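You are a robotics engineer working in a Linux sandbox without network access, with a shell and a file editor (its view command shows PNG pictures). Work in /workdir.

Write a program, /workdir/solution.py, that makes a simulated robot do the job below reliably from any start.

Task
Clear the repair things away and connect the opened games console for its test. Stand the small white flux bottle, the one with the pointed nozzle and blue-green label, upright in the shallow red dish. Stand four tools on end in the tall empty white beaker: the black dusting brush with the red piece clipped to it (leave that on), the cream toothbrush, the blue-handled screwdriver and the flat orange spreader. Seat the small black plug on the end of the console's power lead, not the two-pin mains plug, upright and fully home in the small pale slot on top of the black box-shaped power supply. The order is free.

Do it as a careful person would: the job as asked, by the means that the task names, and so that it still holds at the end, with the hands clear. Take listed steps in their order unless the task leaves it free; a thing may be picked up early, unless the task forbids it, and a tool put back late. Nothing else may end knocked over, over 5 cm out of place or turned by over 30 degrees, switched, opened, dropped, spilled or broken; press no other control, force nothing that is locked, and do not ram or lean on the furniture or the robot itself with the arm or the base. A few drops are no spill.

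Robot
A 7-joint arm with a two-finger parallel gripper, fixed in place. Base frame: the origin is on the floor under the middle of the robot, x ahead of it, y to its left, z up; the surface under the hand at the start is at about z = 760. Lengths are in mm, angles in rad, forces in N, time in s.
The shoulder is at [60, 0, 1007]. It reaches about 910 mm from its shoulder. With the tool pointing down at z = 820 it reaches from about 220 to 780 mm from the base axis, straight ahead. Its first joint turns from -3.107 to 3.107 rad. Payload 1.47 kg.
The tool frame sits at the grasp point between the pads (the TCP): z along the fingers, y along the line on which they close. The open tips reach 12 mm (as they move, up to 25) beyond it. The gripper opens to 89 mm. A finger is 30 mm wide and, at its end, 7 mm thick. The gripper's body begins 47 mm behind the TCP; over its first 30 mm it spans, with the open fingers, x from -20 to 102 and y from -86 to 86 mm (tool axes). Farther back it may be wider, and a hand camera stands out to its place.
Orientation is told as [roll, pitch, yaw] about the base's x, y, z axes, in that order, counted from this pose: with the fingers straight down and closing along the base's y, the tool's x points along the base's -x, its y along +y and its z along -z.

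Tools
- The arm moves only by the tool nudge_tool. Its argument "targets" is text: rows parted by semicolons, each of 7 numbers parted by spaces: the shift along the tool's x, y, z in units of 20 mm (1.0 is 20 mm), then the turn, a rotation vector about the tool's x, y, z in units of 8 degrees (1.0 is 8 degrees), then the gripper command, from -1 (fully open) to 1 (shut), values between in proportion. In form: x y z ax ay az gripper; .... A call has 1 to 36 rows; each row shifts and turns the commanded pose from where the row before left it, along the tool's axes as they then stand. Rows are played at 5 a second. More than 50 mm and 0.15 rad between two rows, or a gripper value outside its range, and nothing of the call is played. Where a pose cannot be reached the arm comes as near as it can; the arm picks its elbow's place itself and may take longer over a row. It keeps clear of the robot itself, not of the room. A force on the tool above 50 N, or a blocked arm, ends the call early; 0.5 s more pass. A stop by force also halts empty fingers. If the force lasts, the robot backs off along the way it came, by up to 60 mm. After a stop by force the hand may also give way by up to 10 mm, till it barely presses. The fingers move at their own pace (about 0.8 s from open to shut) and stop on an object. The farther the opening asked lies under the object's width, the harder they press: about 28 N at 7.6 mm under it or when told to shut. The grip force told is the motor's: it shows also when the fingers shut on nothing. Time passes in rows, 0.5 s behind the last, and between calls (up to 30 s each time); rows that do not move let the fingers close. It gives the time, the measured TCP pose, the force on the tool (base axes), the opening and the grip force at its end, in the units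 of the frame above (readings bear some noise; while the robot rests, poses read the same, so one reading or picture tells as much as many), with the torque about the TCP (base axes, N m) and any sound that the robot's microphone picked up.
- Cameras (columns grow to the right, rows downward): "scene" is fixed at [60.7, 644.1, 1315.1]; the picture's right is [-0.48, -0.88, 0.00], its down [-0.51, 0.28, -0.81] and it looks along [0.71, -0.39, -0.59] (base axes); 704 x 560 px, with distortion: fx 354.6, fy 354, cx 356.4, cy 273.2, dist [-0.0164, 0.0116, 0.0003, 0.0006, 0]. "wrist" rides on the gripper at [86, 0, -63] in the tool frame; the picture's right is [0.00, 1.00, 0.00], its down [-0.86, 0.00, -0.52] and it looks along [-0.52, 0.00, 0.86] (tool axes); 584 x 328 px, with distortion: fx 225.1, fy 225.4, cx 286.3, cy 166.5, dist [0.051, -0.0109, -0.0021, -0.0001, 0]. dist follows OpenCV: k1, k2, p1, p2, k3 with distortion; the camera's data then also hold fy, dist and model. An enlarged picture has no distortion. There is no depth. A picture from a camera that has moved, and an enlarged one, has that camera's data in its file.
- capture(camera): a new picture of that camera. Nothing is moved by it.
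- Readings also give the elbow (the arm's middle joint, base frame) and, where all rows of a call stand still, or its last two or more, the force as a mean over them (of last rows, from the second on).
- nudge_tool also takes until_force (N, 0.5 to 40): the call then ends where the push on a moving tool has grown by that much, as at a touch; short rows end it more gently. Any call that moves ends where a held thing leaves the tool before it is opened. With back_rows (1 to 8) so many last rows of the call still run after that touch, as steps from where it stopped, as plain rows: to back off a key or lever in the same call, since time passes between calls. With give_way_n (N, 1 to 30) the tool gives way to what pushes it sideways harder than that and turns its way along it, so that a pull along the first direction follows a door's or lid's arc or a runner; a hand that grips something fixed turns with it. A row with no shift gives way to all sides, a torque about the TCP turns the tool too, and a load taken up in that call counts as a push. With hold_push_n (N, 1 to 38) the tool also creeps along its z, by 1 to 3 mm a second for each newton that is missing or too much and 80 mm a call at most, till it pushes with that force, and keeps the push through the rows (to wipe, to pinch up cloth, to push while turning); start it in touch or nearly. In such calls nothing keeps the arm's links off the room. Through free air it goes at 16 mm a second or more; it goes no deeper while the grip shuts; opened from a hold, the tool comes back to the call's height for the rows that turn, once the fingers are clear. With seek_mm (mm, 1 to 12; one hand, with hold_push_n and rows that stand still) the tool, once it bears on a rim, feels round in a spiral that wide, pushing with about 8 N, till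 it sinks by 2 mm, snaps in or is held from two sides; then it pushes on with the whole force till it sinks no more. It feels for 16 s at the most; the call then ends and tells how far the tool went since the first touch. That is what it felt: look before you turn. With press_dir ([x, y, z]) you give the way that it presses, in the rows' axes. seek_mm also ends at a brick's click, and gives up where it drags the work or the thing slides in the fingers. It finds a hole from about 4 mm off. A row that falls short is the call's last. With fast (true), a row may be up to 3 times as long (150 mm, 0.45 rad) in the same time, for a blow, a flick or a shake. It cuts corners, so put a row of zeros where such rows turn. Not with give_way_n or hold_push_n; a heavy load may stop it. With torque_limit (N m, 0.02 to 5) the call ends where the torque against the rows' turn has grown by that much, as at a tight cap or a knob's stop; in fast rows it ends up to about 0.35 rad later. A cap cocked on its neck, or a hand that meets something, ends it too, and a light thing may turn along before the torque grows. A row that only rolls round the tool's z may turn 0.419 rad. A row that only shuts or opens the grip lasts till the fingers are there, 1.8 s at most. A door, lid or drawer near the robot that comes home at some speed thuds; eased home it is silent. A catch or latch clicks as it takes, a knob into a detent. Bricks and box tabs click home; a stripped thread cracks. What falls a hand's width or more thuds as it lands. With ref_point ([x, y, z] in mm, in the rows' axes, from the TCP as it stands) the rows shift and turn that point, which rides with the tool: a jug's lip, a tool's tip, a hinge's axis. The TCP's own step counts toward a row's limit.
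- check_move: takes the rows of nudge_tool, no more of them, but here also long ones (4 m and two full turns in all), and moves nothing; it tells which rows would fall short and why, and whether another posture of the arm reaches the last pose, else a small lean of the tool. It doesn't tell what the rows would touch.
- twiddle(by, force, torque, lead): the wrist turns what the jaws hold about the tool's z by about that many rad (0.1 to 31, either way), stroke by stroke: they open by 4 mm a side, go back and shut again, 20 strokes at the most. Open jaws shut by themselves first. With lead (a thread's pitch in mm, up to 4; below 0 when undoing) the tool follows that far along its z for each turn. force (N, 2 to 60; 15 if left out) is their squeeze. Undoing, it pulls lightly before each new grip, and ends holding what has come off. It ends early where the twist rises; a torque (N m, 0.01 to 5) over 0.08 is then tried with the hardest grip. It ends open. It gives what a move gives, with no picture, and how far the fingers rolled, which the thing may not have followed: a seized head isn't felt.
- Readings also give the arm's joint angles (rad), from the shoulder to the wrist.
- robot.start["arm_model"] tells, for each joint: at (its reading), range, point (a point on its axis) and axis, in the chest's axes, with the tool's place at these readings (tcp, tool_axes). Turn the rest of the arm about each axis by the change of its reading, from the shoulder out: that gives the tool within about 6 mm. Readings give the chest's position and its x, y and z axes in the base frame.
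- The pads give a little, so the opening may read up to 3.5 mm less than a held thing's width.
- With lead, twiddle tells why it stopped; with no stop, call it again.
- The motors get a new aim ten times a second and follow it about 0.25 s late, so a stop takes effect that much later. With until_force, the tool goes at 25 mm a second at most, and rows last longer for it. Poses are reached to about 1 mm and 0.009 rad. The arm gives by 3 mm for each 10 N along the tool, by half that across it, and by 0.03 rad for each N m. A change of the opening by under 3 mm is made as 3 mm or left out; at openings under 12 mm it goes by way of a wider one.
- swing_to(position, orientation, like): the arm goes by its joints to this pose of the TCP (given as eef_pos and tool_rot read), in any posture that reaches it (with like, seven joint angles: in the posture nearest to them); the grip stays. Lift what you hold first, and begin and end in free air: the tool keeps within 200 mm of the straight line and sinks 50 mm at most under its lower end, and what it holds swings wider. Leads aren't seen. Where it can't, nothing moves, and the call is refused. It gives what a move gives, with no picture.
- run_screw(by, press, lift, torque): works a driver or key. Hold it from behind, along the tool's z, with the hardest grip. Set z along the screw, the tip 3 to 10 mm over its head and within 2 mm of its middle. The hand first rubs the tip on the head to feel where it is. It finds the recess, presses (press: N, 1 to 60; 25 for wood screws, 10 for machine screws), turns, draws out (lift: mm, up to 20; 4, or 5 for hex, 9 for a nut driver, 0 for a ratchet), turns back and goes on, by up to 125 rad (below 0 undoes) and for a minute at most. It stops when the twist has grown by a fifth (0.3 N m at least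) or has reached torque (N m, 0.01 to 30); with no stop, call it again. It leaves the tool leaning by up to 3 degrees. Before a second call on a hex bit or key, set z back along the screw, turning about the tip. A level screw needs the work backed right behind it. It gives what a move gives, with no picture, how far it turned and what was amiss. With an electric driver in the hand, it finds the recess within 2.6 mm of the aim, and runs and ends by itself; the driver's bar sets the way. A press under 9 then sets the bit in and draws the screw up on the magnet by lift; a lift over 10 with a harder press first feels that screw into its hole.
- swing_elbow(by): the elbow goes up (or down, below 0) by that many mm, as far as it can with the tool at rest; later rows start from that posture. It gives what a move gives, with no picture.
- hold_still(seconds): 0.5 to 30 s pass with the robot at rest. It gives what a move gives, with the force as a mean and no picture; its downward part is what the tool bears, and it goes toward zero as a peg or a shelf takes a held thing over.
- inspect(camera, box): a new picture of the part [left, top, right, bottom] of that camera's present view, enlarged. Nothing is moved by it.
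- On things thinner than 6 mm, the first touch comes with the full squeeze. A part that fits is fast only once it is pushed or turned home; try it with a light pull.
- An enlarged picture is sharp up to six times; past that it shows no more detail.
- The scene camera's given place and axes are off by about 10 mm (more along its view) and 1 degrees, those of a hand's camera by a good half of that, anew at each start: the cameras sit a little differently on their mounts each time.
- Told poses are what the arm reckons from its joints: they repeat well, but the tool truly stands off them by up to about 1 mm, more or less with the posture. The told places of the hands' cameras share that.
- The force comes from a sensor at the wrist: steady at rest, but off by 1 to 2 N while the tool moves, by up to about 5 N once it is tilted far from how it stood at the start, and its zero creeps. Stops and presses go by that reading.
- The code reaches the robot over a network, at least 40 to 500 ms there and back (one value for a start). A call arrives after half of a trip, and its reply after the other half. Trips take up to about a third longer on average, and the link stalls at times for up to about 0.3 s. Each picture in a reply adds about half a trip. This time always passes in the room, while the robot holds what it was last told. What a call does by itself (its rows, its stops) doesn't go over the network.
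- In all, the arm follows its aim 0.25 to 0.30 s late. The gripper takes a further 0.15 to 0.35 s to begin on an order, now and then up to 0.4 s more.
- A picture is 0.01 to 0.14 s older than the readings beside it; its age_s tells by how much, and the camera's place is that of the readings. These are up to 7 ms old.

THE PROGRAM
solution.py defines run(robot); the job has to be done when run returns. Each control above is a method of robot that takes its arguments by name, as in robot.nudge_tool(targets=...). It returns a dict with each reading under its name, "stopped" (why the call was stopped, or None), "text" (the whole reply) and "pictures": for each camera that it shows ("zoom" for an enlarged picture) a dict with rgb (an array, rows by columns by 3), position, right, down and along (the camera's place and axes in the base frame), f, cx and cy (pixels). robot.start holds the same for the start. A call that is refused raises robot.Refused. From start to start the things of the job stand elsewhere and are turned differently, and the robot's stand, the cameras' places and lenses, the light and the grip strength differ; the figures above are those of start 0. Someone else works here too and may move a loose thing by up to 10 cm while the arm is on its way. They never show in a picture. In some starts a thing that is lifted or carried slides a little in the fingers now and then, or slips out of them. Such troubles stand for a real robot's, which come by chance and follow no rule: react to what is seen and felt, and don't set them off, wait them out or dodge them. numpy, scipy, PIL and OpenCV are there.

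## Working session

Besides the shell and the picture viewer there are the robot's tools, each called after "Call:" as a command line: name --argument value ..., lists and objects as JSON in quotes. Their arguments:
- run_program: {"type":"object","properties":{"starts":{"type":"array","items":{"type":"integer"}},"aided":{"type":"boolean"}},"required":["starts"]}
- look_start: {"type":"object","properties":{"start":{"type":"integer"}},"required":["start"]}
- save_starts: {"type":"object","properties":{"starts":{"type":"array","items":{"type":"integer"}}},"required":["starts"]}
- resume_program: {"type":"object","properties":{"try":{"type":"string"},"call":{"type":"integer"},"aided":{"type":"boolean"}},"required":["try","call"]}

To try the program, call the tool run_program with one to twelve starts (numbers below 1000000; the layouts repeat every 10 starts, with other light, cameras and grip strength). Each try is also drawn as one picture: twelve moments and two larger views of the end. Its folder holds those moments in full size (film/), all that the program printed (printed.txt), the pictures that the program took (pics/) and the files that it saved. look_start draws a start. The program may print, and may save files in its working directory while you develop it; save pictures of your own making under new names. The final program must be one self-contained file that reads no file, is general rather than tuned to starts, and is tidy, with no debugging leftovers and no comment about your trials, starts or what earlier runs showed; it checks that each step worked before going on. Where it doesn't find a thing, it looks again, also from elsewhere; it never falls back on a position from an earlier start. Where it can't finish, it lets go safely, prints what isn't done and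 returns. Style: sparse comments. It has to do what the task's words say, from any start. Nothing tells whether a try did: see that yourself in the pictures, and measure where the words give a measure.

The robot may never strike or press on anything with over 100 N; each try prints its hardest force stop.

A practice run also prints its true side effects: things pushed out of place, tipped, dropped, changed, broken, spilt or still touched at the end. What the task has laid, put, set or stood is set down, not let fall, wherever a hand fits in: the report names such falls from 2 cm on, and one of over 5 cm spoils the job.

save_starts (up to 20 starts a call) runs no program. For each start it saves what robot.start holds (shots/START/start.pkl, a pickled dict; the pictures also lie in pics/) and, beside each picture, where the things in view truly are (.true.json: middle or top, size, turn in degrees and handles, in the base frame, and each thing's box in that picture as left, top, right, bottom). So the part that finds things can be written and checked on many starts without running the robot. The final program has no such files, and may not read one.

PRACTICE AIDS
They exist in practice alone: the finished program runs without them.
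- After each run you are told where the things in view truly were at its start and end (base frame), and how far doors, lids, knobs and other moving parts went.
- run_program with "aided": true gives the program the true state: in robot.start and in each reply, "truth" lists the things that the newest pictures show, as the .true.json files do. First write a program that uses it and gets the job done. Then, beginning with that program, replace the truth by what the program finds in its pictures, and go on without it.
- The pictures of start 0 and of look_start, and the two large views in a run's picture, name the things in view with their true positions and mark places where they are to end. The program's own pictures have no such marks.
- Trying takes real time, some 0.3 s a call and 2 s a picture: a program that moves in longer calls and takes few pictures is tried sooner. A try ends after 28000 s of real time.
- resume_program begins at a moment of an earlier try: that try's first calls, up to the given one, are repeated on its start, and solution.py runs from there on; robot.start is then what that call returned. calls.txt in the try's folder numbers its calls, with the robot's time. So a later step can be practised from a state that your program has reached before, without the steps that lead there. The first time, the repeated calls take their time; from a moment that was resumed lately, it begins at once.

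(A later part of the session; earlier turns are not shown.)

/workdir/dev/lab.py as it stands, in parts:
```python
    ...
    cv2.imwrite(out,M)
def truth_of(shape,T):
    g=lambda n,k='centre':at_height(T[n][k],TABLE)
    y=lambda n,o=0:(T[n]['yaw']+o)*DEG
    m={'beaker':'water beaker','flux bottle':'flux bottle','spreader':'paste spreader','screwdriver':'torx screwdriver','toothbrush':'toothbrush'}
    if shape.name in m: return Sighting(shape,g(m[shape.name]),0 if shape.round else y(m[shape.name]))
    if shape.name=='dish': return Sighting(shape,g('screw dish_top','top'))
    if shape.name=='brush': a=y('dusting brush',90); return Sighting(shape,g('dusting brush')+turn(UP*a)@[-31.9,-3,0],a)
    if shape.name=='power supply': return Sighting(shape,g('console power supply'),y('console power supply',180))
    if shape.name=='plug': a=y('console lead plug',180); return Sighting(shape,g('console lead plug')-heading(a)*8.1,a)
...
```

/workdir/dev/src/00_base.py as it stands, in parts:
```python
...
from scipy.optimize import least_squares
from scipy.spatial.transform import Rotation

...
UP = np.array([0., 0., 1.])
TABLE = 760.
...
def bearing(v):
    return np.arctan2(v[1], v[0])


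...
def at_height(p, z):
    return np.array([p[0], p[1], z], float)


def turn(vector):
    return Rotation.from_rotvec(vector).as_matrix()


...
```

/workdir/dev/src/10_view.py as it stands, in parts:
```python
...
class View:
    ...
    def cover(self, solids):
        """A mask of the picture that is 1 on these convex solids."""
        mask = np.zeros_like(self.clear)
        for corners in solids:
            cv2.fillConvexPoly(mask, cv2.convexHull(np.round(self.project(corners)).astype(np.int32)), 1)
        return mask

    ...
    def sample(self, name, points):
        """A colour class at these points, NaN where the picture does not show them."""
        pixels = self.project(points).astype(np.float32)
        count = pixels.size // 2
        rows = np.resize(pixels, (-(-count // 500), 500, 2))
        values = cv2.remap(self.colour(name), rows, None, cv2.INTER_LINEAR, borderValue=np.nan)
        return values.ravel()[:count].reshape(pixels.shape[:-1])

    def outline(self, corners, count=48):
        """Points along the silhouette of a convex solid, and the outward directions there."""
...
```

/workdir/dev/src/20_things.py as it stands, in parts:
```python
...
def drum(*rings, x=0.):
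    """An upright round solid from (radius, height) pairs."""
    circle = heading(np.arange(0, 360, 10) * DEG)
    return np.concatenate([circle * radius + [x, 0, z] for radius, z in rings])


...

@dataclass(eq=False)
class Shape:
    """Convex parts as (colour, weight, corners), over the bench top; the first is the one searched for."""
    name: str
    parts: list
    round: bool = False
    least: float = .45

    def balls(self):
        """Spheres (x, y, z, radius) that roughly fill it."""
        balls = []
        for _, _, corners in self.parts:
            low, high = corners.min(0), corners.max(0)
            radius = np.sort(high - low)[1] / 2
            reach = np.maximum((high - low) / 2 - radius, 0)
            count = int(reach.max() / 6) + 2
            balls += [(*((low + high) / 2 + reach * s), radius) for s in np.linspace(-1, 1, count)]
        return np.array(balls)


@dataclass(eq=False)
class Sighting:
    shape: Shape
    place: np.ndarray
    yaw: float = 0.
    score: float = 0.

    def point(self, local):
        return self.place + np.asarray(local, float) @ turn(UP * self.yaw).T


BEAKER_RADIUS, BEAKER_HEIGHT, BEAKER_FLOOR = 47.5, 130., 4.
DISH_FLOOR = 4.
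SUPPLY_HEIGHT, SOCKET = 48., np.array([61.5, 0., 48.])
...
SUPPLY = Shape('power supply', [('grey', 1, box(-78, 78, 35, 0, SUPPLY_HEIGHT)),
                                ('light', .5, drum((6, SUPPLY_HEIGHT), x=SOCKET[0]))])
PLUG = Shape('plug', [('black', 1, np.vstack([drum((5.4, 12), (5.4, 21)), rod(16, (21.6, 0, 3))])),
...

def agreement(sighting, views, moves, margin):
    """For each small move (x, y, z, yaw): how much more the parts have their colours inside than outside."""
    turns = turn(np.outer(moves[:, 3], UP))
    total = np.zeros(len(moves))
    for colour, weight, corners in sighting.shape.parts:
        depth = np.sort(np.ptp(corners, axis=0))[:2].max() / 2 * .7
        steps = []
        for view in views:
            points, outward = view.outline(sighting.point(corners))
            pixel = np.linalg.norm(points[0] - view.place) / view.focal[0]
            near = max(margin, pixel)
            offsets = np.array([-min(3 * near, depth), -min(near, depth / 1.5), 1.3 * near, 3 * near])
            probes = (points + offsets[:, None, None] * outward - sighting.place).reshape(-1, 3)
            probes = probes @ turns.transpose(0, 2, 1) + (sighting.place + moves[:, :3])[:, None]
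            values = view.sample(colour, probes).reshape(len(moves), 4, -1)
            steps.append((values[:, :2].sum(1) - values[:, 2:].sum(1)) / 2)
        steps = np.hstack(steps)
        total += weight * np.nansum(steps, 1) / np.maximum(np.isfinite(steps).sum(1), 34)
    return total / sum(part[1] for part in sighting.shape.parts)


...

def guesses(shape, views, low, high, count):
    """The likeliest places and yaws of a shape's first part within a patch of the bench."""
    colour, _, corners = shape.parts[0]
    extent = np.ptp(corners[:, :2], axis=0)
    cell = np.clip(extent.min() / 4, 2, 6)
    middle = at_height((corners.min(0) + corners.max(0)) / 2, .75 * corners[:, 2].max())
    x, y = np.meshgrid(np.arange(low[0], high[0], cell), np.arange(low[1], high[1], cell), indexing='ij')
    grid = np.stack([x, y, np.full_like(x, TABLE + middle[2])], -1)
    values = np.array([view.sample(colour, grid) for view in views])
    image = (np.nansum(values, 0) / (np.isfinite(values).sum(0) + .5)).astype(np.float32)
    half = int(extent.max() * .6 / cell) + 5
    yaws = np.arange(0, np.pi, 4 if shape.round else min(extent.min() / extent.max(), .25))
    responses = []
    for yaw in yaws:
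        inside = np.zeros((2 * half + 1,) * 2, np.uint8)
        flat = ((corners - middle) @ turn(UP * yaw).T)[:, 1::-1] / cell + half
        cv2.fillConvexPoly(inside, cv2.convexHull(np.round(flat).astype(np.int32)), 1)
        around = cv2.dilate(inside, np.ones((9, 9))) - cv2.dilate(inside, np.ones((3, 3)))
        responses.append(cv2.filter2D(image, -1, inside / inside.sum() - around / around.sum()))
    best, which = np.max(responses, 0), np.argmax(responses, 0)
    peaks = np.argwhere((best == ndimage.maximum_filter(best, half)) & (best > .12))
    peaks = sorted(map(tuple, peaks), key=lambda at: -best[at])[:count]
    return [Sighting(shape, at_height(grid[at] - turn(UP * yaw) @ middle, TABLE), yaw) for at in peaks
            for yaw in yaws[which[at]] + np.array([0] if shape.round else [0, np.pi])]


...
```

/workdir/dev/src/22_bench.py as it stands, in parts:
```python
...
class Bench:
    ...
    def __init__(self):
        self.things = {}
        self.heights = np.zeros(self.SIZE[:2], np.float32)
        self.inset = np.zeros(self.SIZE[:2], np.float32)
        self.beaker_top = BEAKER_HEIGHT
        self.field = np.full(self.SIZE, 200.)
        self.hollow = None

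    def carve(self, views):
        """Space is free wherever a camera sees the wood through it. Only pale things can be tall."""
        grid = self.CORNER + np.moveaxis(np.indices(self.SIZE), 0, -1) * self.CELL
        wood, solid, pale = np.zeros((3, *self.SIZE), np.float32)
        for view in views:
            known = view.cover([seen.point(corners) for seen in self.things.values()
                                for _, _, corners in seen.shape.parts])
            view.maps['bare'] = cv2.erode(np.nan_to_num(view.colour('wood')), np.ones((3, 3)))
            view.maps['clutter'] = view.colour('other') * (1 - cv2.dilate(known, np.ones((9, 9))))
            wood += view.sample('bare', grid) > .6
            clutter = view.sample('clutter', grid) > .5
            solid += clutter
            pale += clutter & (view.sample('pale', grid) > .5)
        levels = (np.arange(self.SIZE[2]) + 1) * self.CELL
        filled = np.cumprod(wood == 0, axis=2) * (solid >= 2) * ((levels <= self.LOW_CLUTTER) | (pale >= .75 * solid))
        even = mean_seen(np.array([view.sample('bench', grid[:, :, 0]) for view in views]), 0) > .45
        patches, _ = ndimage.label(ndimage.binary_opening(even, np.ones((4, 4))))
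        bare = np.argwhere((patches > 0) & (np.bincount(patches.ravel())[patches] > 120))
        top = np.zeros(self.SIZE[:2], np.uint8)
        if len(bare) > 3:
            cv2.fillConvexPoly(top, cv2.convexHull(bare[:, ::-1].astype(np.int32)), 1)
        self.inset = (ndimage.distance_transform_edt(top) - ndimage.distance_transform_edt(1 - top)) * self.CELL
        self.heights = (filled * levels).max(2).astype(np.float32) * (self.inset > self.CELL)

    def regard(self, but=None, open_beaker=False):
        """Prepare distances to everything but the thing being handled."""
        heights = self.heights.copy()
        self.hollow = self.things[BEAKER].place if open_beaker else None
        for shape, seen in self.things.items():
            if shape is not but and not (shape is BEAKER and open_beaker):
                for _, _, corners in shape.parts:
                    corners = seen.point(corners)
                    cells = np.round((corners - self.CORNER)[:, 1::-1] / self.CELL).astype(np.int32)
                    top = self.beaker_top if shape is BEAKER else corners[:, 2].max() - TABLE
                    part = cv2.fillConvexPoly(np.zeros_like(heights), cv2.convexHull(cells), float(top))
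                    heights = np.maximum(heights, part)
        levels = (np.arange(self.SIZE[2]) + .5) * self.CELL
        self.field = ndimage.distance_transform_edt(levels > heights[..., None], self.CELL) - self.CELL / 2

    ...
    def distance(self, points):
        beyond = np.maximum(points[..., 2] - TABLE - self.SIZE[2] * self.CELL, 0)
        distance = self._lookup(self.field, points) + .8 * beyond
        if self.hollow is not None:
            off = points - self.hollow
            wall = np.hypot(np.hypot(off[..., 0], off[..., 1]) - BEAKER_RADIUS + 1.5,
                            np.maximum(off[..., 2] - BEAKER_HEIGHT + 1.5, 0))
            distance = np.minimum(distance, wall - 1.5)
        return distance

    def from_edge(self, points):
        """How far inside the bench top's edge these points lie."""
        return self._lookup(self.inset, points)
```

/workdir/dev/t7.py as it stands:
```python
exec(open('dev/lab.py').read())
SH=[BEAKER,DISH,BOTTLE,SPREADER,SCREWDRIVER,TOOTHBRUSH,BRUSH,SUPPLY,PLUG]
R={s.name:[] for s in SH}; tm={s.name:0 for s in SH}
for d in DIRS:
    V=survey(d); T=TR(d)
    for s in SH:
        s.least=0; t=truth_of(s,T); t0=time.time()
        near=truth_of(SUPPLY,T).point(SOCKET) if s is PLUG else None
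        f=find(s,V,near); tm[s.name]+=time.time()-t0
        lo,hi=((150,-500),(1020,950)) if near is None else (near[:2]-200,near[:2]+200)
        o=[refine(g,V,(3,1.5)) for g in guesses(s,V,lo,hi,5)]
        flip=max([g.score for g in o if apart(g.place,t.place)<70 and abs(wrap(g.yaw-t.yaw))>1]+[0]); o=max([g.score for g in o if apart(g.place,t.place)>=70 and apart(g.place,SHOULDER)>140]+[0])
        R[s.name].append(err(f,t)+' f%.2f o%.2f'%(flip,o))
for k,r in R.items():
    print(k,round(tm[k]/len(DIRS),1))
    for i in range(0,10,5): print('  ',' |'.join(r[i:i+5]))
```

```bash
cd /workdir/dev/src; python3 - <<'E'
s=open('20_things.py').read()
old=s[s.index('@dataclass(eq=False)\nclass Sighting'):s.index('BEAKER_RADIUS, BEAKER_HEIGHT')]
new='''@dataclass(eq=False)
class Sighting:
    shape: Shape
    place: np.ndarray
    axes: np.ndarray
    score: float = 0.

    @property
    def yaw(self):
        return bearing(self.axes[:, 0])

    def point(self, local):
        return self.place + np.asarray(local, float) @ self.axes.T

    def solids(self):
        return [self.point(corners) for _, _, corners in self.shape.parts]

    def balls(self):
        balls = self.shape.balls()
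        return np.column_stack([self.point(balls[:, :3]), balls[:, 3]])

    def carried(self, p, axes):
        """From the axes of a tool at this pose into the base frame."""
        return replace(self, place=p + axes @ self.place, axes=axes @ self.axes)

    def held(self, p, axes):
        return replace(self, place=(self.place - p) @ axes, axes=axes.T @ self.axes)


'''
s=s.replace(old,new)
old=s[s.index('def agreement'):s.index('def guesses')]
new='''def agreement(sighting, views, moves, pivot, margin):
    """For each small shift and turn: how much more the parts have their colours inside than outside."""
    turns = turn(moves[:, 3:]).transpose(0, 2, 1)
    total = np.zeros(len(moves))
    for colour, weight, corners in sighting.shape.parts:
        depth = np.sort(np.ptp(corners, axis=0))[:2].max() / 2 * .7
        steps = []
        for view in views:
            points, outward = view.outline(sighting.point(corners))
            pixel = np.linalg.norm(points[0] - view.place) / view.focal[0]
            near = max(margin, pixel)
            offsets = np.array([-min(3 * near, depth), -min(near, depth / 1.5), 1.3 * near, 3 * near])
            probes = (points + offsets[:, None, None] * outward - pivot).reshape(-1, 3)
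            values = view.sample(colour, probes @ turns + (pivot + moves[:, :3])[:, None]).reshape(len(moves), 4, -1)
            steps.append((values[:, :2].sum(1) - values[:, 2:].sum(1)) / 2)
        steps = np.hstack(steps)
        total += weight * np.nansum(steps, 1) / np.maximum(np.isfinite(steps).sum(1), 34)
    return total / sum(part[1] for part in sighting.shape.parts)


def refine(sighting, views, steps, shifts=np.eye(3)[:2], turns=(UP,), pivot=(0, 0, 0)):
    """Pattern search along some directions, and about some axes through a point of the thing."""
    size = max(np.abs(corners - pivot).max() for _, _, corners in sighting.shape.parts)
    freedoms = [(*shift, 0, 0, 0) for shift in shifts]
    freedoms += [(0, 0, 0, *(axis * 1.5 / size)) for axis in turns
                 if not (sighting.shape.round and abs(axis @ sighting.axes[:, 2]) > .9)]
    pattern = np.array(list(product((0, -1, 1), repeat=len(freedoms)))) @ np.array(freedoms, float)
    for step in steps:
        for _ in range(4):
            centre = sighting.point(pivot)
            scores = agreement(sighting, views, pattern * step, centre, step)
            best = scores.argmax()
            shift, rotation = pattern[best, :3] * step, turn(pattern[best, 3:] * step)
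            sighting = Sighting(sighting.shape, centre + shift + rotation @ (sighting.place - centre),
                                rotation @ sighting.axes, scores[best])
            if best == 0:
                break
    return sighting


'''
s=s.replace(old,new)
s=s.replace("at_height(grid[at] - turn(UP * yaw) @ middle, TABLE), yaw) for at in peaks","at_height(grid[at] - turn(UP * yaw) @ middle, TABLE), turn(UP * yaw)) for at in peaks")
s=s.replace("""('light', .5, drum((6, SUPPLY_HEIGHT), x=SOCKET[0]))])""","""('light', .5, drum((6, SUPPLY_HEIGHT), x=SOCKET[0]))], least=.35)""")
open('20_things.py','w').write(s)

s=open('22_bench.py').read()
s=s.replace("""            known = view.cover([seen.point(corners) for seen in self.things.values()
                                for _, _, corners in seen.shape.parts])
""","""            known = view.cover([corners for seen in self.things.values() for corners in seen.solids()])
""")
s=s.replace("""                for _, _, corners in shape.parts:
                    corners = seen.point(corners)
""","""                for corners in seen.solids():
""")
s=s.replace("""        self.hollow = None

    def carve""","""        self.hollow = None
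        self.contents = np.zeros((0, 3))

    def carve""")
s=s.replace("""            distance = np.minimum(distance, wall - 1.5)
""","""            distance = np.minimum(distance, wall - 1.5)
            near = np.hypot(off[..., 0], off[..., 1]) < BEAKER_RADIUS + 20
            if len(self.contents):
                distance[near] = np.minimum(distance[near], cKDTree(self.contents).query(off[near])[0] + 1)
""")
open('22_bench.py','w').write(s)
s=open('00_base.py').read()
s=s.replace("from scipy.spatial.transform","from scipy.spatial import cKDTree\nfrom scipy.spatial.transform")
open('00_base.py','w').write(s)

s=open('../lab.py').read()
s=s.replace("def truth_of(shape,T):\n","def S_(shape,p,a=0): return Sighting(shape,p,turn(UP*a))\ndef truth_of(shape,T):\n").replace("return Sighting(shape,g(","return S_(shape,g(")
open('../lab.py','w').write(s)
E
cd /workdir; grep -n "truth_of" -A9 dev/lab.py | head -20; python3 dev/t7.py | cut -c1-200
```

```text
27:def truth_of(shape,T):
28-    g=lambda n,k='centre':at_height(T[n][k],TABLE)
29-    y=lambda n,o=0:(T[n]['yaw']+o)*DEG
30-    m={'beaker':'water beaker','flux bottle':'flux bottle','spreader':'paste spreader','screwdriver':'torx screwdriver','toothbrush':'toothbrush'}
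31-    if shape.name in m: return S_(shape,g(m[shape.name]),0 if shape.round else y(m[shape.name]))
32-    if shape.name=='dish': return S_(shape,g('screw dish_top','top'))
33-    if shape.name=='brush': a=y('dusting brush',90); return S_(shape,g('dusting brush')+turn(UP*a)@[-31.9,-3,0],a)
34-    if shape.name=='power supply': return S_(shape,g('console power supply'),y('console power supply',180))
35-    if shape.name=='plug': a=y('console lead plug',180); return S_(shape,g('console lead plug')-heading(a)*8.1,a)
36-def err(s,t): 
beaker 0.1
     1.2  -1.8    0 0.80 f0.00 o0.25 |  0.5   0.0    0 0.83 f0.00 o0.30 |  0.8   0.3    0 0.74 f0.00 o0.30 | -0.5  -0.3    0 0.80 f0.00 o0.31 |  0.2   0.0    0 0.82 f0.00 o0.29
     0.7   0.3    0 0.77 f0.00 o0.30 |  0.8  -1.3    0 0.73 f0.00 o0.31 |  1.0   0.5    0 0.80 f0.00 o0.18 |  0.8   0.8    0 0.68 f0.00 o0.27 |  0.0   0.0    0 0.75 f0.00 o0.17
dish 0.1
     0.3  -1.2    0 0.88 f0.00 o0.32 | -1.1   1.5    0 0.79 f0.00 o0.26 | -3.2   1.0    0 0.77 f0.00 o0.30 | -1.2   0.2    0 0.70 f0.00 o0.34 | -0.8   0.5    0 0.68 f0.00 o0.37
    -0.7   1.5    0 0.69 f0.00 o0.41 | -0.7   0.0    0 0.75 f0.00 o0.38 | -0.5   0.7    0 0.72 f0.00 o0.24 |  0.3   2.0    0 0.71 f0.00 o0.29 | -2.0  -1.0    0 0.69 f0.00 o0.28
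flux bottle 0.2
     1.2  -1.0    0 0.85 f0.00 o0.24 | -0.3   0.5    0 0.83 f0.00 o0.26 | -0.7   0.0    0 0.84 f0.00 o0.22 |  0.5  -1.2    0 0.87 f0.00 o0.28 |  1.5   0.2    0 0.62 f0.00 o0.27
     1.0   0.8    0 0.77 f0.00 o0.29 |  1.5  -1.0    0 0.81 f0.00 o0.17 |  1.1   0.0    0 0.83 f0.00 o0.19 |  0.8   0.8    0 0.80 f0.00 o0.18 |  1.0  -1.5    0 0.86 f0.00 o0.20
spreader 0.7
    -2.5  -0.4    1 0.55 f0.49 o0.00 | -0.2   0.9    1 0.62 f0.59 o0.15 | -2.5  -1.9 -179 0.63 f0.62 o0.08 |  0.7   0.2   -1 0.75 f0.65 o0.20 |  3.4  -0.0    0 0.69 f0.57 o0.00
     0.9  -0.5   -1 0.77 f0.66 o0.20 | -0.2  -2.0  179 0.64 f0.63 o0.14 | -2.4  -0.1   -1 0.71 f0.63 o0.11 |  1.1  -0.7   -0 0.63 f0.56 o0.16 |  0.7   0.2   -0 0.70 f0.59 o0.00
screwdriver 0.5
    -3.5   2.0   -0 0.88 f0.63 o0.59 | -3.4   0.9   -0 0.86 f0.66 o0.57 | -0.7   1.1    1 0.91 f0.65 o0.61 | -1.1   0.6   -0 0.91 f0.65 o0.39 | -2.7   1.4    0 0.64 f0.43 o0.41
    -1.5  -1.0   -0 0.80 f0.61 o0.36 | -3.5   0.6    1 0.68 f0.48 o0.33 | -3.8  -0.1   -1 0.90 f0.61 o0.42 | -1.3   1.0    1 0.86 f0.57 o0.37 | -3.1   0.4    0 0.63 f0.45 o0.42
toothbrush 0.7
    -0.8   0.1    0 0.89 f0.59 o0.17 |  0.8   0.1   -0 0.87 f0.54 o0.24 | -0.2  -0.7    0 0.88 f0.54 o0.35 |  0.8  -0.3    1 0.85 f0.50 o0.20 |  0.2  -0.8    0 0.89 f0.55 o0.21
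    -6.3  -0.5    0 0.75 f0.51 o0.17 | -0.2  -0.1   -0 0.89 f0.56 o0.17 |  1.4  -0.3    1 0.81 f0.49 o0.20 |  2.3  -1.1    1 0.90 f0.55 o0.19 |  2.0   0.1   -0 0.89 f0.60 o0.15
brush 1.0
     1.3  -0.1    1 0.69 f0.41 o0.22 |  0.6   1.9    2 0.65 f0.39 o0.23 | -0.6   2.9    1 0.60 f0.36 o0.25 | -0.5   1.9    1 0.71 f0.42 o0.28 |  0.1   2.4    1 0.70 f0.41 o0.29
    -0.9   4.4   -0 0.61 f0.39 o0.34 | -0.2   3.3   -1 0.64 f0.41 o0.28 |  0.9   1.0    2 0.66 f0.39 o0.22 |  0.4   3.1    1 0.68 f0.38 o0.25 |  0.0   0.1    2 0.64 f0.39 o0.23
power supply 0.5
     1.5  -1.0    1 0.47 f0.39 o0.23 | -0.2   0.5   -0 0.53 f0.38 o0.27 | -1.3   1.2   -0 0.45 f0.32 o0.23 | -2.0  -0.3    0 0.54 f0.39 o0.25 | -1.2   0.5   -0 0.49 f0.37 o0.28
    -2.5   0.8    1 0.56 f0.44 o0.34 | -2.3  -1.0    0 0.53 f0.41 o0.29 | -1.0   1.5   -1 0.46 f0.33 o0.27 | -2.0   1.5    0 0.49 f0.38 o0.23 | -2.0  -0.5   -0 0.47 f0.33 o0.27
plug 0.4
     0.9  -1.1   -2 0.64 f0.53 o0.72 | 45.7 -18.5  112 0.43 f0.42 o0.61 |  2.6   1.4   -2 0.59 f0.37 o0.59 |  0.9   0.4   -5 0.58 f0.40 o0.63 |  1.6  -0.1   -5 0.58 f0.40 o0.61
     2.1   0.6   -2 0.62 f0.43 o0.71 |  0.6   0.4   -5 0.56 f0.40 o0.70 |  2.4   0.2   -1 0.57 f0.42 o0.65 |  2.4  -0.1   -4 0.59 f0.40 o0.63 |  1.2   0.4   -1 0.54 f0.43 o0.68
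```

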